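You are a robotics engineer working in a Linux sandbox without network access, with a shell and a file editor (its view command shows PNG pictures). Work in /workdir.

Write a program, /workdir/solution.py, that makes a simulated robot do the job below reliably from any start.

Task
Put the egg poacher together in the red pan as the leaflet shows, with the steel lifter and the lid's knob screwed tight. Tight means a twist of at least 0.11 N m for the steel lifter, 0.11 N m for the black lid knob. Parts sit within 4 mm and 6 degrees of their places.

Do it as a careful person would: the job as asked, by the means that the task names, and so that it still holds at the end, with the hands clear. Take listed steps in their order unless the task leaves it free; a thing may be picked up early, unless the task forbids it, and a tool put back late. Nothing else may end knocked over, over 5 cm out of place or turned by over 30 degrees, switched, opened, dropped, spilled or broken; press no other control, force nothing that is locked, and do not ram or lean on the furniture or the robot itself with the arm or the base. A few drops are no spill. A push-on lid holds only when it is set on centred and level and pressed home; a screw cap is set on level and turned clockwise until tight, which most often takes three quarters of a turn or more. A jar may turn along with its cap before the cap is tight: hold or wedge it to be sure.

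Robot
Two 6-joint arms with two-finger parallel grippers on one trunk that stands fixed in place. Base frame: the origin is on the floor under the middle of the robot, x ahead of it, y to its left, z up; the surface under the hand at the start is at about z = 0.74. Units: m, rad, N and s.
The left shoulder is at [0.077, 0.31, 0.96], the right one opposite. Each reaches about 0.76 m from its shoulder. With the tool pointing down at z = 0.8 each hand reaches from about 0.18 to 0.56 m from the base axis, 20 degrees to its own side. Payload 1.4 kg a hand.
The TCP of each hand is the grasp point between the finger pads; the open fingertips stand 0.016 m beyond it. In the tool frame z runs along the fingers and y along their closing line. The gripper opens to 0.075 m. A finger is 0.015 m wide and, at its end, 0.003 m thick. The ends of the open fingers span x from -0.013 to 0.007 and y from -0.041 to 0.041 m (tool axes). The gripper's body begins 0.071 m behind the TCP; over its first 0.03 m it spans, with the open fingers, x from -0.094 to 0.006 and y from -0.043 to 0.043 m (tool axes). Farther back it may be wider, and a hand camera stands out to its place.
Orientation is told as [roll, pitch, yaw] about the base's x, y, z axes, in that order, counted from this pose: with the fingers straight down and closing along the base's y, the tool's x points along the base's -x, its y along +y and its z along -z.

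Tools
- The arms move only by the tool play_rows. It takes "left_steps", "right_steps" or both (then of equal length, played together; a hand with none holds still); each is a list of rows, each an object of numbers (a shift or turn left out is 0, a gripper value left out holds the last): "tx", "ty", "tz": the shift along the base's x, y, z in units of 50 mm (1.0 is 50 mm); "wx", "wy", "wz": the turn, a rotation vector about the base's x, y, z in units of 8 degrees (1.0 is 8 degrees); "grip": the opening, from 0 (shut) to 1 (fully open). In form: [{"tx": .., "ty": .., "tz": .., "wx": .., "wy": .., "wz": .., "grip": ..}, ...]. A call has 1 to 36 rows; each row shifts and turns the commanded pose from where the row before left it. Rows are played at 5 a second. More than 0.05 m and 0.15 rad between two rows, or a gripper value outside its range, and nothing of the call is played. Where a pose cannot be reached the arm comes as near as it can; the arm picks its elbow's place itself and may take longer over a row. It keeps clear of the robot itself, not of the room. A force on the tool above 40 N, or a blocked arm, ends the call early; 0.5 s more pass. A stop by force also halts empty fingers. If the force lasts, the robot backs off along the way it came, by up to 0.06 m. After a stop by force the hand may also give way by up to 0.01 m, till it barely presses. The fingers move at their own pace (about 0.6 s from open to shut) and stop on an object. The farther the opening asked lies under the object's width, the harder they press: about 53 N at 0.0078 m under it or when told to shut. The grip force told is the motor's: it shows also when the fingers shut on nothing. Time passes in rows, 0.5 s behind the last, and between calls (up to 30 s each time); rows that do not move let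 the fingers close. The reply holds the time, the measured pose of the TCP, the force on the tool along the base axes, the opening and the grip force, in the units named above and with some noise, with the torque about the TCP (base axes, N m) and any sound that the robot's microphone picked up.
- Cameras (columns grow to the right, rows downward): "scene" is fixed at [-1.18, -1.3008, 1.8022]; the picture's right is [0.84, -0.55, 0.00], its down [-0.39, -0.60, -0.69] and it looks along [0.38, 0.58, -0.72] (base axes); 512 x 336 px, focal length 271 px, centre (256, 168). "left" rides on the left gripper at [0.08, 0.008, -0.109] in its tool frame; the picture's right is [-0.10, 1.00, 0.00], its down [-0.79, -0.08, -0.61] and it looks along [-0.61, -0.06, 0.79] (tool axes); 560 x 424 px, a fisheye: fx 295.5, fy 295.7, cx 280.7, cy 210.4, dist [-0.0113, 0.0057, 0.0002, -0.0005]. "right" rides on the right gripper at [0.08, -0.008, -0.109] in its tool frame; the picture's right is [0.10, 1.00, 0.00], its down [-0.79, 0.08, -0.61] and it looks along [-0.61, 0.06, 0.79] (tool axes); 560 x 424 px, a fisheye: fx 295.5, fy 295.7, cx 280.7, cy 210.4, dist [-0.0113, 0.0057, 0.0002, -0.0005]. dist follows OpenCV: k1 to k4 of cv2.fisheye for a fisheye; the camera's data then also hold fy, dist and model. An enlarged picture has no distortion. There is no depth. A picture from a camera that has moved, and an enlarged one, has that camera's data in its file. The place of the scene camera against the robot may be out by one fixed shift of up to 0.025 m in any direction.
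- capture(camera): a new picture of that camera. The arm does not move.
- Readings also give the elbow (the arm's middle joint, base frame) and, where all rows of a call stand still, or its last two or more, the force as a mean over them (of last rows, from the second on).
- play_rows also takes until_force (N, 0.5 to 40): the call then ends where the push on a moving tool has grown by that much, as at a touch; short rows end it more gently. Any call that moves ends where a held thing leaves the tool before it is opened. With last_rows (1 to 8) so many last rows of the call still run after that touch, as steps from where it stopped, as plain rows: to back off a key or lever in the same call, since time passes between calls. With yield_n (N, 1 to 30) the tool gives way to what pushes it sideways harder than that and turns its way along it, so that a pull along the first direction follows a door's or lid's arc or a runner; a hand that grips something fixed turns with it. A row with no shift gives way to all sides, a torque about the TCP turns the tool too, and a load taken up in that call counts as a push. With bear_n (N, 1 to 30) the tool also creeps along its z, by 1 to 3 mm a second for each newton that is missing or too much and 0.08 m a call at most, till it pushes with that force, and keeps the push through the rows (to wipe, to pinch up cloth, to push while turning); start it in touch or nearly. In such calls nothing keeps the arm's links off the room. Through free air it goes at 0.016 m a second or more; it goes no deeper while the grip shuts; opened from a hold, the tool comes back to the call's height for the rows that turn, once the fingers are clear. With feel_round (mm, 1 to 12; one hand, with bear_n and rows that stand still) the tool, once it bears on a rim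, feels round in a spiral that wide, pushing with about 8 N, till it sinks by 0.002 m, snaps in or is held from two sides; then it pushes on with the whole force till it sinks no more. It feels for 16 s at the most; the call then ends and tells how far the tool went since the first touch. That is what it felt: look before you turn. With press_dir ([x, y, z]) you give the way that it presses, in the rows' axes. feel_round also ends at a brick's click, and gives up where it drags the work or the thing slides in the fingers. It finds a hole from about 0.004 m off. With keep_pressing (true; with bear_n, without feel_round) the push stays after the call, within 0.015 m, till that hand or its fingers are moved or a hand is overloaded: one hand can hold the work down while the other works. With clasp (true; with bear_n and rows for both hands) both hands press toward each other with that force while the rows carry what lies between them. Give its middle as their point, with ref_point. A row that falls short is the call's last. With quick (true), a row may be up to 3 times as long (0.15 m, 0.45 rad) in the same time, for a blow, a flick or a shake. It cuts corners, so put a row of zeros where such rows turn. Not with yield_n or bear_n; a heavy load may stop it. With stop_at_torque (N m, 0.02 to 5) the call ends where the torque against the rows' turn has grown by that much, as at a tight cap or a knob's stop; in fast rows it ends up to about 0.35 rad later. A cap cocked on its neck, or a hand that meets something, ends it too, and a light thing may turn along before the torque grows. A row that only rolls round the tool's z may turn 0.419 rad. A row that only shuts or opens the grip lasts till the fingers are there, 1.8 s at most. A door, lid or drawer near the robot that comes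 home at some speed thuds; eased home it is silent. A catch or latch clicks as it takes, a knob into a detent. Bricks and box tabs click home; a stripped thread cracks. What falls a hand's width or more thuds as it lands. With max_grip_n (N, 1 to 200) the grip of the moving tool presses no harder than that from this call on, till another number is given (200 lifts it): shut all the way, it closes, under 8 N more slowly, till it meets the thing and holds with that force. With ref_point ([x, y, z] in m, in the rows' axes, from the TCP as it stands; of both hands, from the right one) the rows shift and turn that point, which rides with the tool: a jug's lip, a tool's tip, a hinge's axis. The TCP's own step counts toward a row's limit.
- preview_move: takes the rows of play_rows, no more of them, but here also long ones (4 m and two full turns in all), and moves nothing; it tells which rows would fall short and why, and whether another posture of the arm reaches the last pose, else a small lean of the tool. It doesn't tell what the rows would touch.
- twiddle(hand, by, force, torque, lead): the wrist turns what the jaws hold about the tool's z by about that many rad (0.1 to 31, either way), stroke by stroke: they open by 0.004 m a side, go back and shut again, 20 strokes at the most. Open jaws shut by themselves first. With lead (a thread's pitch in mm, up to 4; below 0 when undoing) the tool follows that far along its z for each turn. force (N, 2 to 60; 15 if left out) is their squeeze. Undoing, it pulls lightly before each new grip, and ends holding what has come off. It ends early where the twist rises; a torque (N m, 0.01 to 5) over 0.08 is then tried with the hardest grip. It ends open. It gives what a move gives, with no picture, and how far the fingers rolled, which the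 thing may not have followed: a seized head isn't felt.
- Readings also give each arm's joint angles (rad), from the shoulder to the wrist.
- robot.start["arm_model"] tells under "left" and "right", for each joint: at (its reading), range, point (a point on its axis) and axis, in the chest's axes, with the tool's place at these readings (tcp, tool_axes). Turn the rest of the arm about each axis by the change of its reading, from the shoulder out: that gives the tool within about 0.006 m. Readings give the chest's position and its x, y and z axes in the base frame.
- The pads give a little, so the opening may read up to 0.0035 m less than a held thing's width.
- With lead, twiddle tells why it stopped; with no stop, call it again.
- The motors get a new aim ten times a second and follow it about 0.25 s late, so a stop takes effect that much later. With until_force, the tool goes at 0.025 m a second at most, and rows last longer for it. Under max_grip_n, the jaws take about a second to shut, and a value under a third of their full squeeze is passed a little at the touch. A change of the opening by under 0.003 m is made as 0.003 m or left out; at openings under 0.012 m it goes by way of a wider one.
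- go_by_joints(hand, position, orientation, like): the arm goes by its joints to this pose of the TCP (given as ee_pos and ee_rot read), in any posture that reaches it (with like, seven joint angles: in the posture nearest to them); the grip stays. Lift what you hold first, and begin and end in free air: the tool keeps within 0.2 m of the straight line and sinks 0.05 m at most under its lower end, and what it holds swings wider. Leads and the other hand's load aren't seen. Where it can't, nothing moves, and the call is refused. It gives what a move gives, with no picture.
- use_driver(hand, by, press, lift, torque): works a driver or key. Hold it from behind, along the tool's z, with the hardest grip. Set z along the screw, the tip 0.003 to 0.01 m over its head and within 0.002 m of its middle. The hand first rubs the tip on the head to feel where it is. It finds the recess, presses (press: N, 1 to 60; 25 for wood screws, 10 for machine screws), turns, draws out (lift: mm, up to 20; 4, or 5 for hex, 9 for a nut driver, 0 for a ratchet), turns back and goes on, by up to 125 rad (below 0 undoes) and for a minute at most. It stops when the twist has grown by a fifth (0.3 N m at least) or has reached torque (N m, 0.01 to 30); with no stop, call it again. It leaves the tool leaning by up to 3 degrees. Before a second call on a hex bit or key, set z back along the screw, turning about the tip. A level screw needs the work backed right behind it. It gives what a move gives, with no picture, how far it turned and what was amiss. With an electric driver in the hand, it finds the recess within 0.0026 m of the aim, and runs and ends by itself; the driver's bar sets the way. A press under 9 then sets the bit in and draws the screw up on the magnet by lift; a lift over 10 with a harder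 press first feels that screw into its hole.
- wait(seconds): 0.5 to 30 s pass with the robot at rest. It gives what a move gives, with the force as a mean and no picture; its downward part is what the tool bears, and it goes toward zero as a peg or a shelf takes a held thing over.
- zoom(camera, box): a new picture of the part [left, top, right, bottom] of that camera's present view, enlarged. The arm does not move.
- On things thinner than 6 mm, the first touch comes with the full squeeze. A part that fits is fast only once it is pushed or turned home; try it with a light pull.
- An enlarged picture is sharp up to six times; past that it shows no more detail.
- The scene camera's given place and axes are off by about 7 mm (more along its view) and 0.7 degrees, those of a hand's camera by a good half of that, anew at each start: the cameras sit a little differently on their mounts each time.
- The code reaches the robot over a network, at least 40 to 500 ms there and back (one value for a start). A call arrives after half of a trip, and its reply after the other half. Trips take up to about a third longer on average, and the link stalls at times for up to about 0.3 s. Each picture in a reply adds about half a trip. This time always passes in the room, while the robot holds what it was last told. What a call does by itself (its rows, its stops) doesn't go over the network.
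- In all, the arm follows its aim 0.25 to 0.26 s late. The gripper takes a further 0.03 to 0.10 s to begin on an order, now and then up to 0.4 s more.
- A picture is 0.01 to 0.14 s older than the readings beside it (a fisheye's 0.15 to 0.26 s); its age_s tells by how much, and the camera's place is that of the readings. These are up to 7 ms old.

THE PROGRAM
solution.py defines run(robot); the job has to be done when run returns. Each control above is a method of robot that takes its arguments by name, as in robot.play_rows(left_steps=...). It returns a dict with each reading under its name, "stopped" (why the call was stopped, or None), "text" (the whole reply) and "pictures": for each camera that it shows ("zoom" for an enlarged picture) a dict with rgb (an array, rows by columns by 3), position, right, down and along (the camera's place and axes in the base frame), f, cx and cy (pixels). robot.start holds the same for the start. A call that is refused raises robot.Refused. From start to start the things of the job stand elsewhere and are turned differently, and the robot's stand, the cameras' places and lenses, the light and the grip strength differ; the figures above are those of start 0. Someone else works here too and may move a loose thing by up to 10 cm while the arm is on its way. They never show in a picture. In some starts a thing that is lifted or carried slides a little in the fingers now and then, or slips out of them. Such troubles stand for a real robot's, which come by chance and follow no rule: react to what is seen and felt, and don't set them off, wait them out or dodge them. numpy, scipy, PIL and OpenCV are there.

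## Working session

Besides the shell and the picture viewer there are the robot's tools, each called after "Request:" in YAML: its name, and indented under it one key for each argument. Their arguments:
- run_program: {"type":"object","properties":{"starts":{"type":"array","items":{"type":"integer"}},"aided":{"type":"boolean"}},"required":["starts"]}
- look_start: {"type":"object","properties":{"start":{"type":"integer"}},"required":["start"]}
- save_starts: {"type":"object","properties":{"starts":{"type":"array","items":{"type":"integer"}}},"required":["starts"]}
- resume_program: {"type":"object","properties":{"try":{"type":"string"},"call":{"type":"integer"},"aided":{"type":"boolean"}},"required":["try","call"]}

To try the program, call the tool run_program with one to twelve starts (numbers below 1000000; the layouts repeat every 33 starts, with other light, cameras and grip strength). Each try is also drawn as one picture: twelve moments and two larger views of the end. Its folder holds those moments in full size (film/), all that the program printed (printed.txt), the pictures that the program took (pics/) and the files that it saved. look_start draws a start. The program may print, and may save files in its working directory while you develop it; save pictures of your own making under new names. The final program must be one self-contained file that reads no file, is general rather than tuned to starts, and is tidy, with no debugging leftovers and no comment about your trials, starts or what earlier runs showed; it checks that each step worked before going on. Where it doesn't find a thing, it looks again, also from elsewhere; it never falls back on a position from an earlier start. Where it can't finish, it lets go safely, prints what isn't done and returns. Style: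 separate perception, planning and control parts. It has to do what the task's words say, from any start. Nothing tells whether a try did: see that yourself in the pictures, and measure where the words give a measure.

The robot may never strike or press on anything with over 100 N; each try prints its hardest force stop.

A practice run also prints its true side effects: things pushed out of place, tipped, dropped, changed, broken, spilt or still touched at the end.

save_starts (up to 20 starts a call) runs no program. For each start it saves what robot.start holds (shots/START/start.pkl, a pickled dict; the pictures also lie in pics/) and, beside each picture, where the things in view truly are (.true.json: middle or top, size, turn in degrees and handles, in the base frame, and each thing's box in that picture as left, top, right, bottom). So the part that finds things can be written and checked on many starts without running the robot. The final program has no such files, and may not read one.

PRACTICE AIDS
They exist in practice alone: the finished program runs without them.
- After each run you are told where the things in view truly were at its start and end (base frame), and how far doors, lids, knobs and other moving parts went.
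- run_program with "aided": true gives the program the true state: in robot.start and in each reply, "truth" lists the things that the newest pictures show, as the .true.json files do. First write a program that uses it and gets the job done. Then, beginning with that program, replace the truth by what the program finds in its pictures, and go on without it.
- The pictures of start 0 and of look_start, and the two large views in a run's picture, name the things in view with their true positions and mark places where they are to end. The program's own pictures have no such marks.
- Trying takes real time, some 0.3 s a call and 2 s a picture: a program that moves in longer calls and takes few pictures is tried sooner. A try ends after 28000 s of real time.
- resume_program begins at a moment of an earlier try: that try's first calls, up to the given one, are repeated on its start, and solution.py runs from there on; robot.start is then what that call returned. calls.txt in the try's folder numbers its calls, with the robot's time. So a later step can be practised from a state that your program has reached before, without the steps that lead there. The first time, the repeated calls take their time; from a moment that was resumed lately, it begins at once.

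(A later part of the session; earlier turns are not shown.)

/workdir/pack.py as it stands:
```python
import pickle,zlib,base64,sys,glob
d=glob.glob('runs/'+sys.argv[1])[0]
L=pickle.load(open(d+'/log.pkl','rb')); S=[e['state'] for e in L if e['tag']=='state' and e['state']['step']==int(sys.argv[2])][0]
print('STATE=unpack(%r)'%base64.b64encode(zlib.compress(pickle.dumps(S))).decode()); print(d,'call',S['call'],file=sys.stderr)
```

```bash
cd /workdir; ls; ls runs 2>/dev/null | tail -40; cat mk.sh sm.sh lg.sh; cat e/full.py
```

```text
R.pkl
__pycache__
ba.py
ba2.py
cal0.pkl
cal1.pkl
cal2.pkl
corp.py
dev.py
e
ed.py
fit.py
fit2.py
kin.py
kin0.py
lg.sh
lib.py
m.py
mk.sh
mont.py
o1.txt
o2.txt
pack.py
pics
ref.pkl
runs
sh.py
shots
sm.sh
solution.py
src
src_old
src_old2
src_old3
src_old4
src_old5
src_old6
start0
t1.py
t10.py
t11.py
t12.py
t13.py
t14.py
t15.py
t16.py
t17.py
t18.py
t19.py
t2.py
t20.py
t21.py
t22.py
t23.py
t24.py
t25.py
t26.py
t27.py
t28.py
t29.py
t3.py
t30.py
t31.py
t32.py
t33.py
t34.py
t35.py
t36.py
t37.py
t38.py
t39.py
t4.py
t40.py
t41.py
t42.py
t43.py
t44.py
t45.py
t46.py
t47.py
t5.py
t6.py
t7.py
t8.py
t9.py
tab.py
v
028_start3
028_start4
028_start5
028_start6
028_start7
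028_start8
028_start9
029_start30
030_start13
030_start14
030_start6
030_start8
031_start6
032_start15
032_start16
032_start17
032_start18
032_start19
032_start21
032_start28
032_start30
033_start16
033_start20
033_start22
033_start23
033_start24
033_start25
033_start26
033_start27
034_start27
035_start23
035_start24
035_start29
035_start31
035_start32
035_start40
035_start42
035_start43
035_start44
035_start45
#!/bin/bash
# mk.sh script.py [runglob [checkpoint]] : dev solution
{ cat /workdir/src/*.py /workdir/dev.py; [ -n "$2" ] && python3 /workdir/pack.py $2 $3; cat $1; } > /workdir/solution.py; python3 -m py_compile /workdir/solution.py
#!/bin/bash
# sm.sh run... : only what is out of the ordinary
for r in "$@"; do echo "== $r"; ./lg.sh $r | awk '
/STEP/{step=$0; if ($0 !~ / m0 /) print; next}
/Mishap|STOPPED|EXC|END|DRAG|LOOSE|TEXT|Not done|LET GO|Error|File /{print; next}
/PICK/{n++; next}
/placing/{p=p substr($2,1,1); next}
/ down /{if ($2>2||$2<-2.5) print; next}
/MISFIT/{s=$0; sub(/.*\[/,"",s); sub(/\]/,"",s); split(s,a," "); if (a[1]^2+a[2]^2>6.5 || a[4]^2+a[5]^2+a[6]^2>8) print; next}
/(fit|held|refind) .* s0\.[0-4]/{if ($0 !~ /refit/) print; next}
END{print "places", p}' | cut -c1-140; done
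#!/bin/bash
# lg.sh run [from-step] : compact log
sed -E 's/ true \[[^]]*\]//; s/  +/ /g; s/\[ /[/g' runs/$1/log.txt | awk -v s="$2" 'BEGIN{p=(s=="")} $0~("STEP " s " "){p=1} p' | cut -c1-${3:-170}
CALLS=[0]; LAST={}; JOB=[None]
class Proxy:
    def __init__(s,r): s._r=r
    def __getattr__(s,k):
        a=getattr(s._r,k)
        if k not in ('play_rows','capture','zoom','wait'): return a
        def f(**kw):
            CALLS[0]+=1; r=a(**kw)
            if 'time' in r: LAST['t']=r['time']
            if r.get('truth') and k!='play_rows': LAST['truth']=truth(r); LAST.setdefault('all',{}).update({k:v for k,v in truth(r).items() if k!='poaching cup' or len(v)==4})
            if r.get('stopped') and 'torque grew' not in r['stopped']: print(T(),'STOPPED',r['stopped'][:200])
            x=[l for l in r.get('text','').split('\n') if re.search('sound|heard|thud|click|crack|out of reach',l)]
            if x: print('   TEXT',str(x)[:250])
            return r
        return f
import re
NAMES={'pan':'red poacher pan','cup':'poaching cup','lid knob':'black lid knob'}
def true_of(thing,pose):
    c=thing.shape.centre(pose); xs=LAST.get('truth',{}).get(NAMES.get(thing.shape.name,thing.shape.name),[])
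    if not xs: return ''
    x=min(xs,key=lambda x:length(c-x['centre']))
    return 'true %s y%.0f t%.0f err %s'%(x['centre'],x['yaw'],x['tilt'],((c-x['centre'])/MM).round(1))
def brief(t): return 'None' if t.pose is None else '%s y%.0f t%.0f'%(t.centre.round(3).tolist(),yaw_of(t.pose)/DEG,tilt(t.pose)/DEG)
def keep(view,tag,items=(),**k):
    p=dict(view.picture); p['rgb']=cv2.imencode('.jpg',p['rgb'],[1,97,cv2.IMWRITE_JPEG_SAMPLING_FACTOR,cv2.IMWRITE_JPEG_SAMPLING_FACTOR_444])[1]
    LOG.append(dict(tag=tag,pic=p,side=view.side,opening=view.opening,pose=view.pose,items=list(items),**k)); return len(LOG)-1
def snap(W): return [t.pose for t in W.things]
def wrapm(cls,name,after=None,before=None):
    f=getattr(cls,name)
    def g(s,*a,**k):
        if before: before(s,*a,**k)
        r=f(s,*a,**k)
        if after: after(s,r,*a,**k)
        return r
    setattr(cls,name,g)
def T(): return '[%d %.0fs]'%(CALLS[0],LAST.get('t',0))
def _measure(W,r,thing,view,spread):
    n=keep(view,'fit '+thing.shape.name,[(thing.shape.name,r[0])],world=snap(W),thing=W.things.index(thing),spread=spread,truth=LAST.get('truth'))
    print('    #%d'%n,'held' if spread is HELD else 'fit',thing.shape.name,'s%.2f'%r[1],'LOOSE %.2f'%LAST['s']*int(r[1]!=LAST['s']),'moved',(difference(r[0],thing.pose)/U6).round(1),'y%.1f t%.1f'%(yaw_of(r[0])/DEG,tilt(r[0])/DEG),true_of(thing,r[0]))
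wrapm(World,'measure',_measure)
def _fit(W,r,thing,views,spread,pose=None):
    LAST['s']=r[1]
    if len(views)!=1: print('    refit',thing.shape.name,len(views),round(r[1],2))
    elif views[0].lens is not None: print('    watch',thing.shape.name,round(r[1],2))
wrapm(World,'fit',_fit)
def _refind(W,r,thing,close):
    n=keep(close,'refind',[(thing.shape.name,thing.pose)],world=snap(W),thing=W.things.index(thing),truth=LAST.get('truth'))
    print('    #%d refind'%n,thing.shape.name,'s%.2f'%r,brief(thing),true_of(thing,thing.pose))
wrapm(World,'refind',_refind)
wrapm(World,'doubted',lambda W,r,v,*b:keep(v,'wide',[(t.shape.name,t.pose) for t in W.known() if t.shape is not LEAFLET],world=snap(W)))
wrapm(World,'search',lambda W,r,t,*a:print('  search',t.shape.name,'s%.2f'%r,brief(t),len(t.candidates),'cpu %.0f'%time.process_time()))
def _views(W,views,*a):
    n=len(LOG)
    for v in views: keep(v,'survey' if not any(e['tag']=='mapped' for e in LOG) else 'resurvey',group=n)
    LOG.append(dict(tag='cal',models={s:(m.given_mount,m.errors) for s,m in JOB[0].models.items()})); LOG.append(dict(tag='mapped',world=snap(W),state=state(JOB[0]),truth=dict(LAST.get('all',{})))); save()
wrapm(World,'map_all',before=_views); wrapm(World,'update',before=_views)
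def ginfo(shape,grip,g): return 'grip%d pitch %.0f'%(GRIPS[shape].index(grip),np.arctan2(-g[2,0],-g[2,2])/DEG)
wrapm(Planner,'placing',lambda P,r,side,grip,held,*a:print('  placing','goal' if r[0] in P.goals else 'stop','fall'*(r[0].fall>0),place_of(r[0].pose).round(3).tolist(),'tilt %.0f'%(tilt(r[0].pose)/DEG),'q',P.rater.models[side].joints(r[1])))
wrapm(Job,'pick_up',lambda J,r,P:print('  picked',J.load.hand.side,ginfo(P.shape,J.load.grip,inverse(J.load.held)),'w',J.load.hand.opening,'F',J.load.hand.reading('ft_force'),'q',J.load.hand.q),lambda J,P:print(T(),'PICK',P.shape.name,brief(P.thing),'cost %.1f'%P.grasp()[0]))
wrapm(Job,'look_at',lambda J,r,t:print('  look_at',t.shape.name,r.side,place_of(r.pose).round(3).tolist(),'q',r.q))
wrapm(Hand,'drag',lambda h,r,p:print('  DRAGGED',(difference(h.pose,p)/U6).round(1),'F',h.force))
wrapm(Job,'let_go',before=lambda J:print('  LET GO'))
wrapm(Hand,'approach',lambda h,r,poses,**k:print('    approached',(difference(h.pose,poses[-1])/U6).round(1),'F',h.force.round(1)))
wrapm(Hand,'touch_down',lambda h,r,p:print('    down %.1f'%(r/MM),(difference(h.pose,p)/U6).round(1),'F',h.force.round(1)))
wrapm(Job,'misfit',lambda J,r,h,t,p:print('  MISFIT',t.shape.name,(r/U6).round(1)))
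def _follow(h,r,path,*a,**k):
    if 'stop_at_torque' in k: print('    stroke',r,'yaw %.0f -> %.0f'%(yaw_of(h.model.tool(path[0]))/DEG,yaw_of(h.pose)/DEG),'F',h.reading('ft_force'),'Mz',h.reading('moment')[2],'w',h.opening)
wrapm(Hand,'follow',_follow)
def state(J):
    W=J.world; i=W.things.index
    return dict(models={s:(m.given_mount,m.errors) for s,m in J.models.items()},poses=snap(W),former=[t.former for t in W.things],asm={i(t):p for t,p in W.assembly.items()},maps=[np.packbits(m) for m in (W.table,W.cloth,W.rack)],active=J.active and J.active.side,lens={s:{k:v for k,v in h.lens.picture.items() if k!='rgb'} for s,h in J.hands.items()},
        flags=(J.calibrated,J.squared,J.cups_checked,[i(t) for t in J.tight],J.mishaps),load=J.load and (J.load.hand.side,i(J.load.thing),GRIPS[J.load.thing.shape].index(J.load.grip),J.load.held))
STEP=[0]
class Until(BaseException): pass
_take=Job.take_step
def take_step(J):
    if STEP[0]>=globals().get('UNTIL',99) or not J.mishaps and J.to_do()[0][0] in globals().get('STOP_AT',()): raise Until()
    if J.calibrated: LOG.append(dict(tag='state',state=dict(state(J),step=STEP[0],call=CALLS[0])))
    print(T(),'STEP',STEP[0],J.to_do()[0][0],'m%d'%J.mishaps,'cpu %.0f'%time.process_time(),'mem %d'%(resource.getrusage(0).ru_maxrss/1024)); save(); STEP[0]+=1
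    try: _take(J)
    except Mishap: raise
    except Exception: print('EXC',traceback.format_exc()); raise
Job.take_step=take_step
import resource
_Job=Job
def Job(robot):
    if 'STATE' in globals():
        S=STATE; STEP[0]=S['step']; CALLS[0]=S['call']
        for s in SIDES: robot.start.setdefault('pictures',{})[s]=dict(S['lens'][s],rgb=np.zeros((424,560,3),np.uint8))
    J=JOB[0]=_Job(robot); W=J.world
    if 'STATE' in globals():
        for s,h in J.hands.items(): h.model=ArmModel(s,*S['models'][s])
        for t,p,f in zip(W.things,S['poses'],S.get('former',[None]*12)): t.pose=p; t.former=f
        W.assembly={W.things[k]:p for k,p in S['asm'].items()}; J.active=J.hands.get(S['active'])
        W.table,W.cloth,W.rack=(np.unpackbits(m)[:W.table.size].reshape(W.table.shape)>0 for m in S['maps'])
        J.calibrated,J.squared,J.cups_checked,tight,J.mishaps=S.get('flags') or (True,S['step']>3,False,[11]*(S['step']>2),0); J.tight={W.things[k] for k in tight}
        if S.get('load'): s,k,g,held=S['load']; J.load=Load(J.hands[s],GRIPS[W.things[k].shape][g],W.things[k],held)
        LOG.append(dict(tag='cal',models=S['models'])); LOG.append(dict(tag='mapped',world=snap(W)))
    return J
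_run=run
def run(robot):
    try: _run(Proxy(robot))
    except Until: pass
    except Exception: print('EXC',traceback.format_exc())
    print(T(),'END cpu %.0f'%time.process_time(),'mem %d'%(resource.getrusage(0).ru_maxrss/1024)); save()
```

```bash
cd /workdir; ls runs/035_start29; ./sm.sh 035_start29 035_start31 035_start32 035_start40 035_start42 035_start43 035_start44 035_start45 035_start24; cat dev.py | head -60
```

```text
calls.txt
film
film.png
log.pkl
log.txt
pics
printed.txt
solution.py
== 035_start29
[138 223s] STOPPED stopped in row 21 (left hand): the held thing left the tool; the commanded pose is now the measured one
Mishap: stopped in row 21 (left hand): the held thing left the tool; the commanded pose is now the measured one.
[138 223s] STEP 3 set the steel lifter on its stud m1 cpu 101 mem 544
[205 367s] STOPPED stopped in row 14 (left hand): the held thing left the tool; the commanded pose is now the measured one
Mishap: stopped in row 14 (left hand): the held thing left the tool; the commanded pose is now the measured one.
[205 367s] STEP 4 set the steel lifter on its stud m2 cpu 143 mem 544
 TEXT ['heard: thud, thud']
 #96 refind steel lifter s0.38 [0.35, 0.244, 0.754] y-0 t7 
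 #97 refind steel lifter s0.22 [0.752, -0.491, 0.754] y139 t79 
 #98 refind steel lifter s0.32 [0.469, 0.47, 0.761] y-0 t7 
 #99 refind steel lifter s0.31 [0.463, 0.558, 0.754] y-0 t127 
 #100 refind steel lifter s0.19 [0.521, -0.043, 0.752] y-13 t96 
 #101 refind steel lifter s0.21 [0.542, -0.043, 0.753] y168 t84 
 #102 refind steel lifter s0.16 [0.467, 0.399, 0.764] y-1 t17 
Mishap: the steel lifter isn't to be seen.
[269 518s] STEP 5 set the steel lifter on its stud m3 cpu 188 mem 544
 #126 refind steel lifter s0.38 [0.349, 0.247, 0.753] y-1 t13 
 #127 refind steel lifter s0.30 [0.469, 0.47, 0.762] y-0 t5 
 #128 refind steel lifter s0.30 [0.466, 0.396, 0.765] y-0 t8 
 #129 refind steel lifter s0.19 [0.52, -0.044, 0.752] y-12 t97 
 #130 refind steel lifter s0.20 [0.609, 0.399, 0.75] y16 t91 
 #131 refind steel lifter s0.28 [0.471, 0.555, 0.752] y180 t44 
 #132 refind steel lifter s0.18 [0.548, -0.039, 0.745] y-19 t91 
Mishap: the steel lifter isn't to be seen.
[332 668s] STEP 6 set the steel lifter on its stud m4 cpu 261 mem 544
 #156 refind steel lifter s0.38 [0.349, 0.248, 0.75] y-1 t14 
 #157 refind steel lifter s0.30 [0.468, 0.467, 0.764] y-0 t11 
 #158 refind steel lifter s0.22 [0.766, -0.51, 0.751] y135 t69 
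 #159 refind steel lifter s0.32 [0.466, 0.545, 0.754] y-169 t69 
 #160 refind steel lifter s0.19 [0.609, 0.399, 0.751] y180 t81 
 #161 refind steel lifter s0.15 [0.465, 0.397, 0.767] y-1 t18 
 #162 refind steel lifter s0.18 [0.505, -0.043, 0.761] y-0 t8 
Mishap: the steel lifter isn't to be seen.
[395 859s] STEP 7 set the steel lifter on its stud m5 cpu 317 mem 544
 #186 refind steel lifter s0.37 [0.351, 0.242, 0.758] y0 t14 
 #187 refind steel lifter s0.19 [0.467, 0.466, 0.766] y-0 t18 
 #188 refind steel lifter s0.21 [0.47, 0.544, 0.753] y-180 t46 
 #189 refind steel lifter s0.26 [0.464, 0.399, 0.765] y-2 t20 
 #190 refind steel lifter s0.30 [0.609, 0.468, 0.751] y179 t87 
 #191 refind steel lifter s0.22 [0.52, -0.037, 0.756] y-4 t94 
 #192 refind steel lifter s0.31 [0.612, 0.396, 0.748] y-3 t92 
Mishap: the steel lifter isn't to be seen.
[457 1048s] STEP 8 set the steel lifter on its stud m6 cpu 364 mem 544
 #216 refind steel lifter s0.31 [0.468, 0.469, 0.761] y-0 t7 
 #217 refind steel lifter s0.36 [0.36, 0.248, 0.746] y-179 t89 
 #218 refind steel lifter s0.30 [0.467, 0.398, 0.766] y1 t18 
 #219 refind steel lifter s0.30 [0.611, 0.467, 0.749] y176 t82 
 #220 refind steel lifter s0.31 [0.465, 0.552, 0.75] y-144 t68 
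 #221 refind steel lifter s0.25 [0.746, -0.493, 0.757] y163 t77 
 #222 refind steel lifter s0.29 [0.608, 0.394, 0.752] y179 t80 
Mishap: the steel lifter isn't to be seen.
[519 1219s] STEP 9 set the steel lifter on its stud m7 cpu 409 mem 544
 #246 refind steel lifter s0.29 [0.469, 0.47, 0.761] y-0 t8 
 #247 refind steel lifter s0.29 [0.356, 0.242, 0.758] y15 t86 
 #248 refind steel lifter s0.19 [0.521, -0.041, 0.752] y-8 t92 
 #249 refind steel lifter s0.31 [0.47, 0.551, 0.752] y-151 t50 
 #250 refind steel lifter s0.18 [0.752, -0.508, 0.759] y87 t88 
 #251 refind steel lifter s0.29 [0.608, 0.462, 0.753] y177 t85 
 #252 refind steel lifter s0.26 [0.541, -0.041, 0.753] y166 t89 
Mishap: the steel lifter isn't to be seen.
[584 1410s] STEP 10 set the steel lifter on its stud m8 cpu 455 mem 544
 #276 refind steel lifter s0.42 [0.359, 0.248, 0.748] y-174 t77 
 #277 refind steel lifter s0.20 [0.467, 0.468, 0.762] y-0 t9 
 #278 refind steel lifter s0.27 [0.462, 0.397, 0.77] y-1 t12 
 #279 refind steel lifter s0.22 [0.546, -0.039, 0.746] y169 t87 
 #280 refind steel lifter s0.30 [0.611, 0.399, 0.749] y12 t91 
 #281 refind steel lifter s0.20 [0.521, -0.043, 0.751] y-9 t92 
 #282 refind steel lifter s0.30 [0.608, 0.467, 0.75] y178 t83 
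Mishap: the steel lifter isn't to be seen.
[648 1593s] STEP 11 set the steel lifter on its stud m9 cpu 501 mem 544
 #306 refind steel lifter s0.44 [0.357, 0.247, 0.749] y0 t79 
 #307 refind steel lifter s0.24 [0.468, 0.468, 0.765] y-3 t24 
 #308 refind steel lifter s0.25 [0.347, 0.49, 0.759] y-97 t72 
 #309 refind steel lifter s0.28 [0.611, 0.395, 0.749] y-162 t89 
 #310 refind steel lifter s0.19 [0.551, -0.037, 0.745] y-0 t97 
 #311 refind steel lifter s0.25 [0.743, -0.486, 0.757] y154 t82 
 #312 refind steel lifter s0.16 [0.61, 0.466, 0.749] y179 t84 
Mishap: the steel lifter isn't to be seen.
[710 1770s] STEP 12 set the steel lifter on its stud m10 cpu 548 mem 544
 #336 refind steel lifter s0.35 [0.358, 0.246, 0.748] y14 t74 
 #337 refind steel lifter s0.23 [0.345, 0.492, 0.758] y-72 t59 
 #338 refind steel lifter s0.32 [0.472, 0.475, 0.762] y-126 t84 
 #339 refind steel lifter s0.24 [0.746, -0.517, 0.755] y143 t102 
 #340 refind steel lifter s0.23 [0.548, -0.039, 0.746] y-22 t92 
 #341 refind steel lifter s0.27 [0.612, 0.395, 0.748] y177 t87 
 #342 refind steel lifter s0.20 [0.609, 0.469, 0.752] y178 t79 
Mishap: the steel lifter isn't to be seen.
Not done: set the steel lifter on its stud; screw the steel lifter tight; square the cup plate in the pan; put a cup in; put a cup in; put a
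[776 1945s] END cpu 595 mem 544
places gss
== 035_start31
 #42 held steel lifter s0.69 LOOSE 0.45 moved [-4.9 -4. 0.2 -0.1 -0. -11.6] y-157.5 t89.8 y29 t90 err [6.2 -1.7 1.3]
[131 249s] STOPPED stopped in row 6 (left hand): the held thing left the tool; the commanded pose is now the measured one
Mishap: stopped in row 6 (left hand): the held thing left the tool; the commanded pose is now the measured one.
[131 249s] STEP 3 set the steel lifter on its stud m1 cpu 99 mem 546
 #72 held steel lifter s0.66 LOOSE 0.53 moved [-4.4 -2.6 0.4 -0.8 -0.7 -10.5] y-146.1 t91.4 y24 t92 err [6.2 -1.9 2. ]
 #106 fit pan s0.82 LOOSE 0.75 moved [0.7 1. -1. -0.2 -0.1 0.8] y0.2 t0.2 y-90 t0 err [4.5 -2. 0.5]
Mishap: the fingers missed the lid knob.
[892 1654s] STEP 13 set the knob on its stud m1 cpu 248 mem 546
 DRAGGED [-0.3 -2.6 -0.4 -0.5 -0.4 -0.2] F [-0.4 0.4 0.4]
[1170 2202s] END cpu 277 mem 546
places gsssggggsggg
== 035_start32
Mishap: the fingers missed the cup.
[595 1111s] STEP 9 put a cup in m1 cpu 184 mem 545
 down -3.0 [0. 0.2 -2.7 0.2 -0. 0.2] F [-0.6 -1.2 0.1]
[1089 2041s] END cpu 230 mem 545
places gsggggsggggg
== 035_start40
 #35 fit pan s0.78 LOOSE 0.69 moved [0. -0.4 0.1 -0.4 0.5 0. ] y-0.1 t0.7 y-90 t0 err [6.1 -1. 0.6]
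 down 2.3 [1.9 -1. 3.6 -0.3 -0.5 -0. ] F [-2.1 0.6 2.6]
 #83 held cup s0.71 LOOSE 0.50 moved [-1.7 1.8 -2.2 2.8 2.5 3.7] y137.6 t3.8 y134 t4 err [7.4 -2.3 0.4]
 MISFIT cup [-0.8 -0.1 0.2 -0.1 -0.1 -3.6]
[1046 1860s] END cpu 216 mem 545
places gsgggsgsggg
== 035_start42
 down 2.1 [0.1 -0.3 2.4 -0.5 -0.2 0.4] F [-0.3 0.7 2.2]
[947 1679s] END cpu 215 mem 545
places gssgggsgsggg
== 035_start43
[999 1770s] END cpu 223 mem 545
places gsggggsggsg
== 035_start44
 #35 fit pan s0.83 LOOSE 0.67 moved [0.2 0.3 -0. -0. 0.3 -0. ] y1.9 t0.3 y-90 t0 err [-0.1 14.7 0.4]
[925 1660s] END cpu 212 mem 546
places gsgggsgggsg
== 035_start45
[960 1922s] END cpu 209 mem 546
places gssggggggg
== 035_start24
 #154 fit lid knob s0.03 moved [-1.9 1.8 0.6 0.1 0. -0. ] y-0.0 t0.6 y1 t0 err [46.8 -30. -0. ]
Mishap: the lid knob isn't where it was expected.
[777 1402s] STEP 12 set the knob on its stud m1 cpu 200 mem 546
[1026 1871s] END cpu 217 mem 546
places gsggggsggg


# ---- dev
import pickle,builtins,time,base64,zlib,traceback
np.set_printoptions(precision=2,suppress=True,linewidth=170)
_f=open("log.txt","w")
def print(*a): builtins.print(*a,file=_f,flush=True)
LOG=[]
def save(): pickle.dump(LOG,open('log.pkl','wb'))
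D=np.radians
U6=np.repeat([MM,DEG],3)
def truth(reply):
    t=reply.get('truth',[]); t=t['things'] if isinstance(t,dict) else t
    o={}
    for x in t: o.setdefault(x['name'],[]).append(x)
    return o
def show(h,tag='',pose=None):
    print(tag,'t',h.reply['time'],place_of(h.pose).round(4).tolist(),'' if pose is None else difference(h.pose,pose)/U6,'F',h.reading('ft_force'),'M',h.reading('moment'),h.opening,h.reading('grip_force'),h.reply['stopped'])
def unpack(s): return pickle.loads(zlib.decompress(base64.b64decode(s)))
```

```bash
cd /workdir; ./lg.sh 035_start29 2 150 | head -150
```

```text
[111 182s] STEP 2 set the steel lifter on its stud m0 cpu 95 mem 544
[111 182s] PICK steel lifter [0.306, 0.42, 0.751] y-86 t81 cost 27.6
 #39 fit steel lifter s0.65 moved [-0.1 -0.1 0.1 -0. 0.1 0. ] y-86.4 t80.6 y31 t81 err [-1.3 1.2 -0.8]
 #40 refind steel lifter s0.67 [0.305, 0.421, 0.751] y-86 t81 y31 t81 err [-1.3 1.2 -0.8]
 #41 fit steel lifter s0.68 moved [0.2 -0.3 -0.4 -0. 0. -0.1] y-86.5 t80.6 y31 t81 err [-1.1 0.9 -1.1]
 approached [0.2 -0.4 -0. 0.2 -0.2 -0.1] F [-0.5 -0.2 0.7]
 #42 held steel lifter s0.55 moved [-0.9 1.4 -0.9 -0.3 1.5 2.8] y-88.6 t78.6 y8 t82 err [-0.4 0.2 -1. ]
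 picked left grip0 pitch -48 w 0.0226 F [-0.3 0.5 -1.4] q [0.39 0.01 2.71 -0.09 -0.19 -0.28]
 placing stop [0.384, 0.498, 0.75] tilt 0 q [0.92 1.18 1.2 1.32 0.64 -0.96]
[138 223s] STOPPED stopped in row 21 (left hand): the held thing left the tool; the commanded pose is now the measured one
Mishap: stopped in row 21 (left hand): the held thing left the tool; the commanded pose is now the measured one.
[138 223s] STEP 3 set the steel lifter on its stud m1 cpu 101 mem 544
 search steel lifter s0.56 [0.366, 0.518, 0.76] y128 t80 7 cpu 135
 refit pan 5 0.72
 refit glass lid 5 0.7
 refit cup 5 0.72
 refit cup 5 0.74
 refit cup 5 0.71
 refit cup 5 0.77
 refit lid knob 5 0.83
 look_at steel lifter left [0.367, 0.521, 0.832] q [0.64 0.68 1.5 0.95 -0.03 -0.15]
 #66 fit steel lifter s0.71 moved [-0.2 -0.2 0.6 -0.1 -0.1 -0. ] y127.8 t80.3 y56 t81 err [-0.6 1.5 -1.9]
 #67 refind steel lifter s0.71 [0.365, 0.519, 0.76] y128 t80 y56 t81 err [-0.6 1.5 -1.9]
[186 335s] PICK steel lifter [0.365, 0.519, 0.76] y128 t80 cost 16.3
 #69 fit steel lifter s0.69 moved [-0. 0. 0.8 -0.1 -0.1 -0. ] y127.8 t80.6 y56 t81 err [-1.8 -0.2 -1.8]
 #70 refind steel lifter s0.72 [0.364, 0.518, 0.76] y128 t81 y56 t81 err [-1.8 -0.2 -1.8]
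 #71 fit steel lifter s0.68 moved [0.2 -0.1 -0.4 -0. -0. 0. ] y127.8 t80.7 y56 t81 err [-1.6 -0.4 -2.2]
 approached [-0.1 -0.1 0.7 -0.1 -0. -0. ] F [-1.4 -1. 0.6]
 #72 held steel lifter s0.70 moved [0.4 -1.1 -0.6 -0.1 0. -0.5] y129.2 t80.5 y55 t81 err [-0.6 -1.5 -1.8]
 picked left grip0 pitch 45 w 0.0226 F [0.3 -0.5 -0.9] q [1. 0.82 1.66 0.9 0.54 -1.18]
 placing stop [0.462, 0.604, 0.74] tilt 0 q [0.66 0.68 1.97 -0.31 0.02 0.04]
[205 367s] STOPPED stopped in row 14 (left hand): the held thing left the tool; the commanded pose is now the measured one
Mishap: stopped in row 14 (left hand): the held thing left the tool; the commanded pose is now the measured one.
[205 367s] STEP 4 set the steel lifter on its stud m2 cpu 143 mem 544
 TEXT ['heard: thud, thud']
 search steel lifter s0.51 [0.35, 0.244, 0.754] y-0 t7 7 cpu 177
 refit pan 5 0.72
 refit glass lid 5 0.68
 refit cup 5 0.73
 refit cup 5 0.71
 refit cup 5 0.62
 refit cup 5 0.75
 refit lid knob 5 0.76
 look_at steel lifter left [0.363, 0.231, 0.842] q [-0.25 0.27 2.07 0.63 0.08 0.52]
 #96 refind steel lifter s0.38 [0.35, 0.244, 0.754] y-0 t7 
 look_at steel lifter right [0.602, -0.446, 0.926] q [-0.28 0.69 1.22 0.53 -0.04 0.02]
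 #97 refind steel lifter s0.22 [0.752, -0.491, 0.754] y139 t79 
 look_at steel lifter left [0.482, 0.482, 0.847] q [0.4 0.82 1.19 0.95 -0.05 -0.13]
 #98 refind steel lifter s0.32 [0.469, 0.47, 0.761] y-0 t7 
 look_at steel lifter left [0.457, 0.556, 0.828] q [0.56 0.89 1.13 0.94 0.01 0.29]
 #99 refind steel lifter s0.31 [0.463, 0.558, 0.754] y-0 t127 
 look_at steel lifter right [0.494, -0.059, 0.887] q [0.48 0.78 1.11 0.92 -0.14 -0.25]
 #100 refind steel lifter s0.19 [0.521, -0.043, 0.752] y-13 t96 
 look_at steel lifter right [0.491, -0.065, 0.857] q [0.48 0.78 1.24 0.79 -0.05 -0. ]
 #101 refind steel lifter s0.21 [0.542, -0.043, 0.753] y168 t84 
 look_at steel lifter left [0.484, 0.403, 0.851] q [0.24 0.72 1.35 0.9 -0.06 -0.27]
 #102 refind steel lifter s0.16 [0.467, 0.399, 0.764] y-1 t17 
Mishap: the steel lifter isn't to be seen.
[269 518s] STEP 5 set the steel lifter on its stud m3 cpu 188 mem 544
 search steel lifter s0.48 [0.349, 0.247, 0.753] y-1 t13 7 cpu 221
 refit pan 5 0.72
 refit glass lid 5 0.69
 refit cup 5 0.74
 refit cup 5 0.73
 refit cup 5 0.6
 refit cup 5 0.7
 refit lid knob 5 0.82
 search cup s0.82 [0.59, 0.243, 0.77] y63 t1 0 cpu 252
 look_at steel lifter left [0.377, 0.23, 0.831] q [-0.25 0.49 1.82 0.83 -0.01 0.26]
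 #126 refind steel lifter s0.38 [0.349, 0.247, 0.753] y-1 t13 
 look_at steel lifter left [0.481, 0.48, 0.85] q [0.41 0.81 1.18 0.98 -0.09 -0.37]
 #127 refind steel lifter s0.30 [0.469, 0.47, 0.762] y-0 t5 
 look_at steel lifter left [0.483, 0.397, 0.844] q [0.21 0.72 1.37 0.89 0. 0.2 ]
 #128 refind steel lifter s0.30 [0.466, 0.396, 0.765] y-0 t8 
 look_at steel lifter right [0.492, -0.062, 0.885] q [0.48 0.76 1.16 0.89 -0.14 -0.26]
 #129 refind steel lifter s0.19 [0.52, -0.044, 0.752] y-12 t97 
 look_at steel lifter left [0.592, 0.398, 0.839] q [0.19 0.84 1.23 0.55 0.07 0.16]
 #130 refind steel lifter s0.20 [0.609, 0.399, 0.75] y16 t91 
 look_at steel lifter left [0.475, 0.555, 0.832] q [0.55 0.78 1.33 0.68 -0.02 0.03]
 #131 refind steel lifter s0.28 [0.471, 0.555, 0.752] y180 t44 
 look_at steel lifter right [0.489, -0.045, 0.871] q [0.55 0.65 1.45 0.55 0.11 0.29]
 #132 refind steel lifter s0.18 [0.548, -0.039, 0.745] y-19 t91 
Mishap: the steel lifter isn't to be seen.
[332 668s] STEP 6 set the steel lifter on its stud m4 cpu 261 mem 544
 search steel lifter s0.51 [0.349, 0.248, 0.75] y-1 t14 7 cpu 305
 refit pan 5 0.75
 refit glass lid 5 0.64
 refit cup 5 0.73
 refit cup 5 0.74
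 refit cup 5 0.71
 refit cup 5 0.75
 refit lid knob 5 0.82
 look_at steel lifter left [0.373, 0.224, 0.831] q [-0.3 0.47 1.86 0.81 -0.01 0.47]
 #156 refind steel lifter s0.38 [0.349, 0.248, 0.75] y-1 t14 
 look_at steel lifter left [0.481, 0.477, 0.851] q [0.4 0.81 1.18 0.99 -0.09 -0.37]
 #157 refind steel lifter s0.30 [0.468, 0.467, 0.764] y-0 t11 
 look_at steel lifter right [0.615, -0.462, 0.922] q [-0.3 0.77 1.1 0.57 -0.05 0. ]
 #158 refind steel lifter s0.22 [0.766, -0.51, 0.751] y135 t69 
 look_at steel lifter left [0.458, 0.542, 0.827] q [0.54 0.87 1.18 0.92 -0.02 0.02]
 #159 refind steel lifter s0.32 [0.466, 0.545, 0.754] y-169 t69 
 look_at steel lifter left [0.599, 0.39, 0.837] q [0.13 0.89 1.16 0.6 -0.21 -0.35]
 #160 refind steel lifter s0.19 [0.609, 0.399, 0.751] y180 t81 
 look_at steel lifter left [0.47, 0.403, 0.833] q [0.26 0.86 1.18 1.1 -0.03 -0.26]
 #161 refind steel lifter s0.15 [0.465, 0.397, 0.767] y-1 t18 
 look_at steel lifter right [0.473, -0.048, 0.897] q [0.53 0.71 1.19 0.9 -0.03 0.05]
 #162 refind steel lifter s0.18 [0.505, -0.043, 0.761] y-0 t8 
Mishap: the steel lifter isn't to be seen.
[395 859s] STEP 7 set the steel lifter on its stud m5 cpu 317 mem 544
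 search steel lifter s0.48 [0.351, 0.242, 0.758] y0 t14 7 cpu 353
 refit pan 5 0.75
 refit glass lid 5 0.69
 refit cup 5 0.74
 refit cup 5 0.75
 refit cup 5 0.68
 refit cup 5 0.76
 refit lid knob 5 0.81
 look_at steel lifter left [0.363, 0.23, 0.843] q [-0.25 0.28 2.05 0.65 0.08 0.52]
 #186 refind steel lifter s0.37 [0.351, 0.242, 0.758] y0 t14 
 look_at steel lifter left [0.476, 0.481, 0.85] q [0.43 0.8 1.22 0.99 -0.12 -0.61]
 #187 refind steel lifter s0.19 [0.467, 0.466, 0.766] y-0 t18 
 look_at steel lifter left [0.465, 0.54, 0.825] q [0.54 0.88 1.16 0.94 -0.12 -0.51]
 #188 refind steel lifter s0.21 [0.47, 0.544, 0.753] y-180 t46 
 look_at steel lifter left [0.47, 0.4, 0.832] q [0.21 0.87 1.17 1.11 -0.03 0.2 ]
 #189 refind steel lifter s0.26 [0.464, 0.399, 0.765] y-2 t20 
 look_at steel lifter left [0.595, 0.462, 0.84] q [0.29 0.91 1.1 0.59 -0.01 0.03]
 #190 refind steel lifter s0.30 [0.609, 0.468, 0.751] y179 t87 
 look_at steel lifter right [0.495, -0.053, 0.888] q [0.49 0.79 1.1 0.91 -0.13 -0.24]
 #191 refind steel lifter s0.22 [0.52, -0.037, 0.756] y-4 t94 
 look_at steel lifter left [0.597, 0.391, 0.838] q [0.15 0.85 1.23 0.53 -0.07 -0.09]
 #192 refind steel lifter s0.31 [0.612, 0.396, 0.748] y-3 t92 
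Mishap: the steel lifter isn't to be seen.
[457 1048s] STEP 8 set the steel lifter on its stud m6 cpu 364 mem 544
 search steel lifter s0.47 [0.468, 0.469, 0.761] y-0 t7 7 cpu 399
 refit pan 5 0.72
 refit glass lid 5 0.66
 refit cup 5 0.75
 refit cup 5 0.73
 refit cup 5 0.68
 refit cup 5 0.72
 refit lid knob 5 0.81
 look_at steel lifter left [0.484, 0.467, 0.845] q [0.36 0.8 1.22 0.95 0.04 0.35]
 #216 refind steel lifter s0.31 [0.468, 0.469, 0.761] y-0 t7 
 look_at steel lifter left [0.387, 0.23, 0.825] q [-0.25 0.55 1.77 0.84 -0.01 0.27]
 #217 refind steel lifter s0.36 [0.36, 0.248, 0.746] y-179 t89 
 look_at steel lifter left [0.483, 0.406, 0.852] q [0.25 0.71 1.35 0.9 -0.07 -0.27]
 #218 refind steel lifter s0.30 [0.467, 0.398, 0.766] y1 t18 
 look_at steel lifter left [0.562, 0.456, 0.87] q [0.29 0.74 1.29 0.58 -0.02 0.02]
 #219 refind steel lifter s0.30 [0.611, 0.467, 0.749] y176 t82 
 look_at steel lifter left [0.469, 0.551, 0.838] q [0.55 0.74 1.38 0.68 0.07 0.27]
 #220 refind steel lifter s0.31 [0.465, 0.552, 0.75] y-144 t68 
```

```bash
cd /workdir; cat t47.py t46.py t43.py lib.py ed.py pack.py
```

```text
from t46 import *
ims=[]
for d in sys.argv[1:]:
    W,models=setup(d); rng=np.random.default_rng(1); th=W.lifter
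    H=W.heights(); im=cv2.applyColorMap(np.uint8(np.clip((H-TABLE_Z)/0.07*200+30,0,255)),cv2.COLORMAP_BONE); im[~W.table]//=3; im[W.table&~erode(W.table,3)]=(0,255,0)
    P=Planner(W,th,seats(W,th),models,rng)
    for p,r in zip(P.places[1:],P.rest[1:]):
        i,j=map_cells(place_of(p.pose)); cv2.circle(im,(int(j),int(i)),2,(0,0,255) if tilt(p.pose)>1 else (255,255,0),-1)
    ims.append(np.ascontiguousarray(im[::-1,::-1]))
sheet(ims,2)
from t43 import *
def setup(d,step=2):
    L=pickle.load(open('runs/'+d+'/log.pkl','rb'))
    S=[e for e in L if e['tag']=='state' and e['state']['step']==step][0]['state']
    W=world_of(S); models={s:ArmModel(s,*S['models'][s]) for s in SIDES}
    return W,models
def against(W,thing,rng,lean):
    """roll until contact"""
    H=W.heights(thing); G=W.ground(); R=Relief(H); sh=thing.shape
    while True:
        p=np.array([rng.uniform(.2,.66),rng.uniform(-.45,.7),0]); i,j=map_cells(p); p[2]=G[i,j]
        if not W.table[i,j]: continue
        a=rng.uniform(0,2*np.pi); pose=sh.resting(p,spin(Z,a)@spin(Y,lean*DEG))
        if R.clearance(pose[None],sh.cloud[::3],0)[0]<-1.5*MM: continue
        d=circle(np.array(a+np.pi/2)); path=shift(np.outer(np.arange(0,120)*MM,d))@pose
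        c=R.clearance(path,sh.cloud[::3],0); hit=np.flatnonzero(c<-2.5*MM)
        if not len(hit): continue
        q=path[hit[0]-1]; ctr=sh.centre(q); i,j=map_cells(ctr)
        if abs(G[i,j]-p[2])>1*MM: continue
        nxt=transform(path[min(hit[0]+2,119)],sh.cloud[::3]); k=(nxt[:,2]-H[map_cells(nxt)]).argmin(); pt=nxt[k]
        who=min(W.known(thing),key=lambda t:length(cloud_of(t)[::5,:2]-pt[:2]).min()); dd=length(cloud_of(who)[::5,:2]-pt[:2]).min()
        return q,(who.shape.name if dd<5*MM else 'cloth' if W.cloth[map_cells(pt)] else 'rack' if W.rack[map_cells(pt)] else 'board')
if __name__=='__main__':
    import collections
    for d in sys.argv[1:]:
        W,models=setup(d); rng=np.random.default_rng(1); th=W.lifter
        P=Planner(W,th,seats(W,th),models,rng); C=collections.defaultdict(lambda:[0,0]); bad=[]
        t=time.time()
        for n in range(150):
            th.pose,who=against(W,th,rng,81)
            c=P.grasp()[0]; C[who][0]+=1
            if not np.isfinite(c): C[who][1]+=1; bad.append((who,th.centre[:2].round(2).tolist(),round(heading(axis_of(th.pose))/DEG)))
        print(d,dict(C),round(time.time()-t)); print([b for b in bad if b[0] not in('pan','cloth')])
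from lib import *
def groups(d):
    L=pickle.load(open(d+'/log.pkl','rb')); G={}
    for i,e in enumerate(L):
        if e['tag'] in('survey','resurvey'): G.setdefault(e['group'],[]).append(e)
    out=[]
    for g,es in G.items():
        n=g+len(es); models={s:ArmModel(s,*L[n]['models'][s]) for s in SIDES}; V=[]
        for e in es:
            v=View(dec(e['pic']),models[e['side']],e['opening']);v.place(models[e['side']],e['pose']);V.append(v)
        for s in SIDES:
            if any(v.side==s for v in V): balance([v for v in V if v.side==s])
        yield V,L[n+1],L
def world_of(S):
    W=World()
    for t,p,f in zip(W.things,S['poses'],S['former']): t.pose=p; t.former=f
    W.assembly={W.things[k]:p for k,p in S['asm'].items()}
    W.table,W.cloth,W.rack=(np.unpackbits(m)[:W.table.size].reshape(W.table.shape)>0 for m in S['maps']); return W
if __name__=='__main__':
  ims=[]
  for k,(V,M,L) in enumerate(groups('runs/032_start16')):
    if k not in (2,3): continue
    W=world_of(M['state'] if k else [e for e in L if e['tag']=='state'][0]['state']); W.lifter.pose=None
    rgb=np.dstack([pooled(V,0.757,lambda im,_:im[...,c]) for c in (2,1,0)])
    r=blur(pooled(V,0.759,busyness,W.known()),4); free=W.free_for(LIFTER)
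    a=np.uint8(np.clip(rgb*1.4,0,255)); b=cv2.applyColorMap(np.uint8(np.clip(r/(r*free).max()*255,0,255)),cv2.COLORMAP_VIRIDIS); b[~free]//=3
    for m,col in ((W.table,(0,255,0)),(W.cloth,(0,0,255))): a[m&~erode(m,3)]=col
    for n,(i,j) in enumerate(peaks(r*free,10,0.04)): cv2.putText(b,str(n),(int(j),int(i)),0,.5,(0,0,255))
    ims+=[a,b]
  sheet(ims,2)
import glob,pickle,time,sys
exec(compile(''.join(open(f).read() for f in sorted(glob.glob('/workdir/src/*.py'))),'src','exec'))
np.set_printoptions(precision=2,suppress=True,linewidth=170)
_R=np.eye(4);_R[:3,:3]=Rotation.from_matrix(np.array([[0,1,0],[-0.7907,0,-0.6122],[-0.6122,0,0.7907]]).T).as_matrix()
MOUNT={h:shift((0.0801,s*0.0078,-0.1093))@spin(Z,s*np.radians(5.6))@_R for h,s in (('left',1),('right',-1))}
U6=np.repeat([MM,DEG],3)
def draw(view,items,size=None,crop=None):
    im=np.uint8(np.clip(255*(view.rgb/255)**0.75,0,255))[...,::-1].copy()
    k=2 if crop is None else 4
    im=cv2.resize(im,None,fx=k,fy=k,interpolation=cv2.INTER_CUBIC)
    for shape,pose in items:
        p,t=shape.outline(pose,view.eye); ok=view.sees(p)
        for (u,v),o in zip(view.project(p),ok): cv2.circle(im,(int(((u+.5)*k-.5)*8),int(((v+.5)*k-.5)*8)),20,(255,0,255) if o else (255,128,0),-1,cv2.LINE_AA,3)
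    if crop is not None:
        u,v=view.project(np.array(crop[0]))*k; r=crop[1]/length(np.array(crop[0])-view.eye)*view.f*k
        im=cv2.warpAffine(im,np.array([[1,0,r-u],[0,1,r-v]]),(int(2*r),int(2*r)))
    im=im[::-1,::-1]
    if size:
        s=size/max(im.shape[:2]); im=cv2.resize(im,None,fx=s,fy=s,interpolation=cv2.INTER_AREA)
        im=cv2.copyMakeBorder(im,0,size-im.shape[0],0,size-im.shape[1],0)
    return np.ascontiguousarray(im)
def sheet(ims,cols,name='v/a.png'):
    ims=list(ims)
    while len(ims)%cols: ims.append(ims[0]*0)
    cv2.imwrite(name,np.vstack([np.hstack(ims[i:i+cols]) for i in range(0,len(ims),cols)]))
def label(im,t): cv2.putText(im,t,(3,16),0,.55,(0,255,255),1,cv2.LINE_AA); return im
SH={s.name:s for s in (PAN,PLATE,LIFTER,CUP,LID,KNOB,BOARD)}
def dec(p): return dict(p,rgb=cv2.imdecode(p['rgb'],1)) if p['rgb'].ndim<3 else p
def load(d):
    L=pickle.load(open(d+'/log.pkl','rb'))
    cal=[e for e in L if e['tag']=='cal'][0]
    models={s:ArmModel(s,*cal['models'][s]) for s in SIDES}
    V=[]
    for e in L:
        if e['tag']=='survey':
            v=View(dec(e['pic']),models[e['side']],e['opening']);v.place(models[e['side']],e['pose']);V.append(v)
    for s in SIDES:
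        if any(v.side==s for v in V): balance([v for v in V if v.side==s])
    return V,models,L
def true_things(n):
    import json
    o={}
    for cam in ('scene','left','right'):
        for f in glob.glob('/workdir/shots/%d/**/*%s.true.json'%(n%33,cam),recursive=True):
            t=json.load(open(f)); t=t['things'] if isinstance(t,dict) else t
            for x in t: o[(x['name'],tuple(np.round(x.get('centre',[0,0,0]),2)))]=x
    return list(o.values())
def world(d):
    W=World(); P,W.table,W.cloth=pickle.load(open(d+'/world.pkl','rb'))
    for x,p in zip(W.things,P): x.pose=p
    return W
def gauge(W,t):
    a=[];b=[]
    for x,n in [(W.pan,'red poacher pan'),(W.plate,'cup plate'),(W.lid,'glass lid')]+[(c,'poaching cup') for c in W.cups]:
        c=x.shape.centre(x.pose); y=min(t[n],key=lambda y:length(c-y['centre'])); a.append(y['centre'][:2]); b.append(c[:2])
    M=cv2.estimateAffinePartial2D(np.array(a)*1000,np.array(b)*1000,method=cv2.LMEDS)[0]
    return lambda p:np.r_[M[:,:2]@p[:2]+M[:,2]/1000,p[2]]
def world_at(L,step=0):
    S=[e['state'] for e in L if e['tag']=='state' and e['state']['step']==step][0]; W=World()
    for t,p in zip(W.things,S['poses']): t.pose=p
    W.assembly={W.things[k]:p for k,p in S['asm'].items()}
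    W.table,W.cloth,W.rack=(np.unpackbits(m)[:W.table.size].reshape(W.table.shape)>0 for m in S['maps'])
    return W
def sub(f,a,b,n=1):
    p='/workdir/'+(f if '.' in f else 'src/'+f+'.py'); s=open(p).read()
    assert s.count(a)>=1, (f,a)
    assert n==0 or s.count(a)==n, (f,a,s.count(a))
    open(p,'w').write(s.replace(a,b))
def between(f,a,b,new):
    p='/workdir/'+(f if '.' in f else 'src/'+f+'.py'); s=open(p).read(); i=s.index(a); j=s.index(b,i) if b else len(s)
    open(p,'w').write(s[:i]+new+s[j:])
import pickle,zlib,base64,sys,glob
d=glob.glob('runs/'+sys.argv[1])[0]
L=pickle.load(open(d+'/log.pkl','rb')); S=[e['state'] for e in L if e['tag']=='state' and e['state']['step']==int(sys.argv[2])][0]
print('STATE=unpack(%r)'%base64.b64encode(zlib.compress(pickle.dumps(S))).decode()); print(d,'call',S['call'],file=sys.stderr)
```

View /workdir/runs/035_start29/film.png

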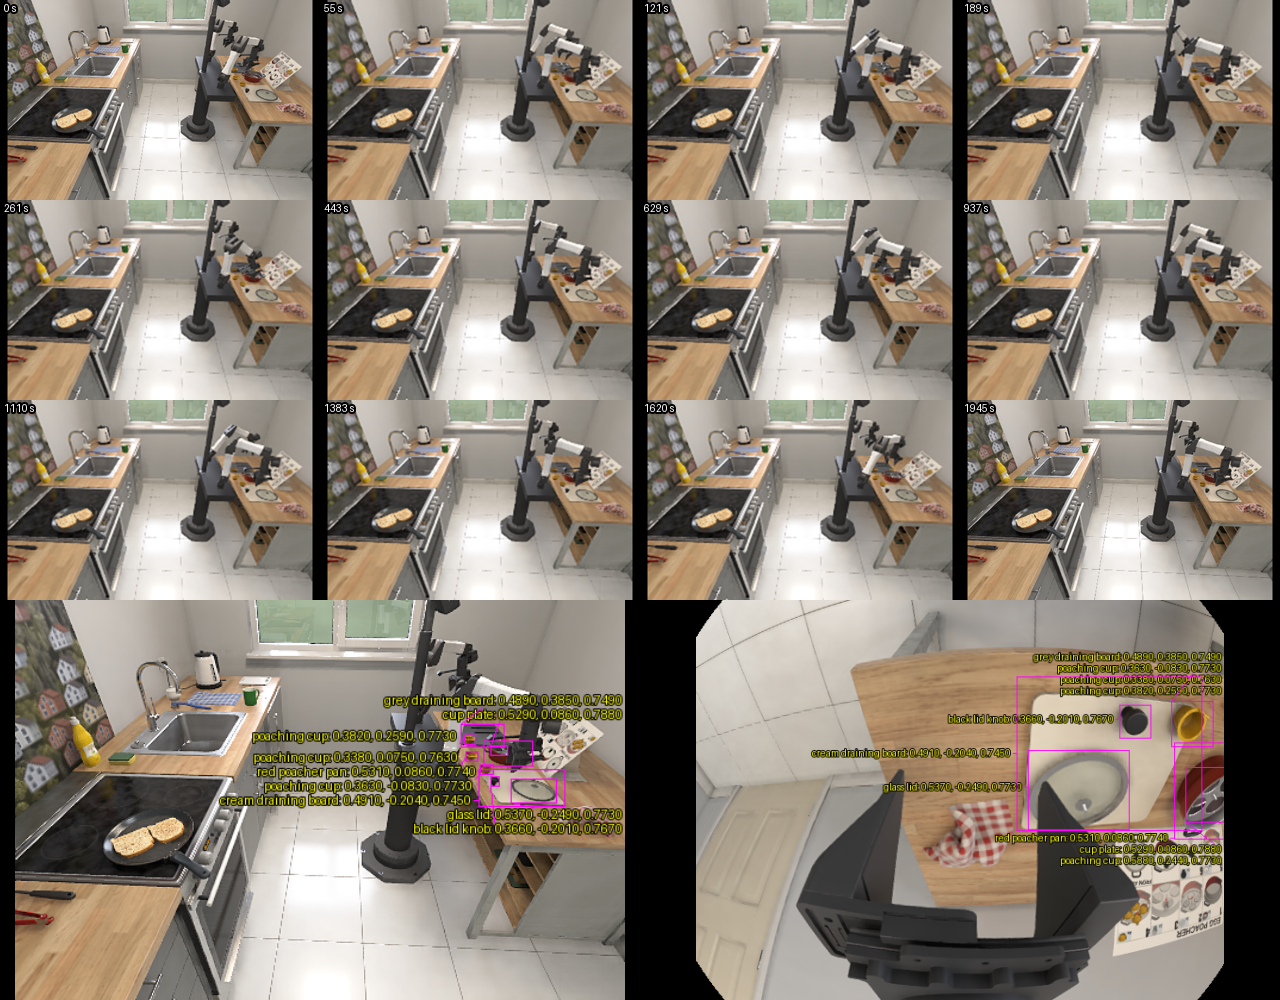

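```bash
cd /workdir; export OMP_NUM_THREADS=1 OPENBLAS_NUM_THREADS=1; python3 t47.py 035_start29 035_start31 035_start43 035_start44
```

```text
(no output)
```

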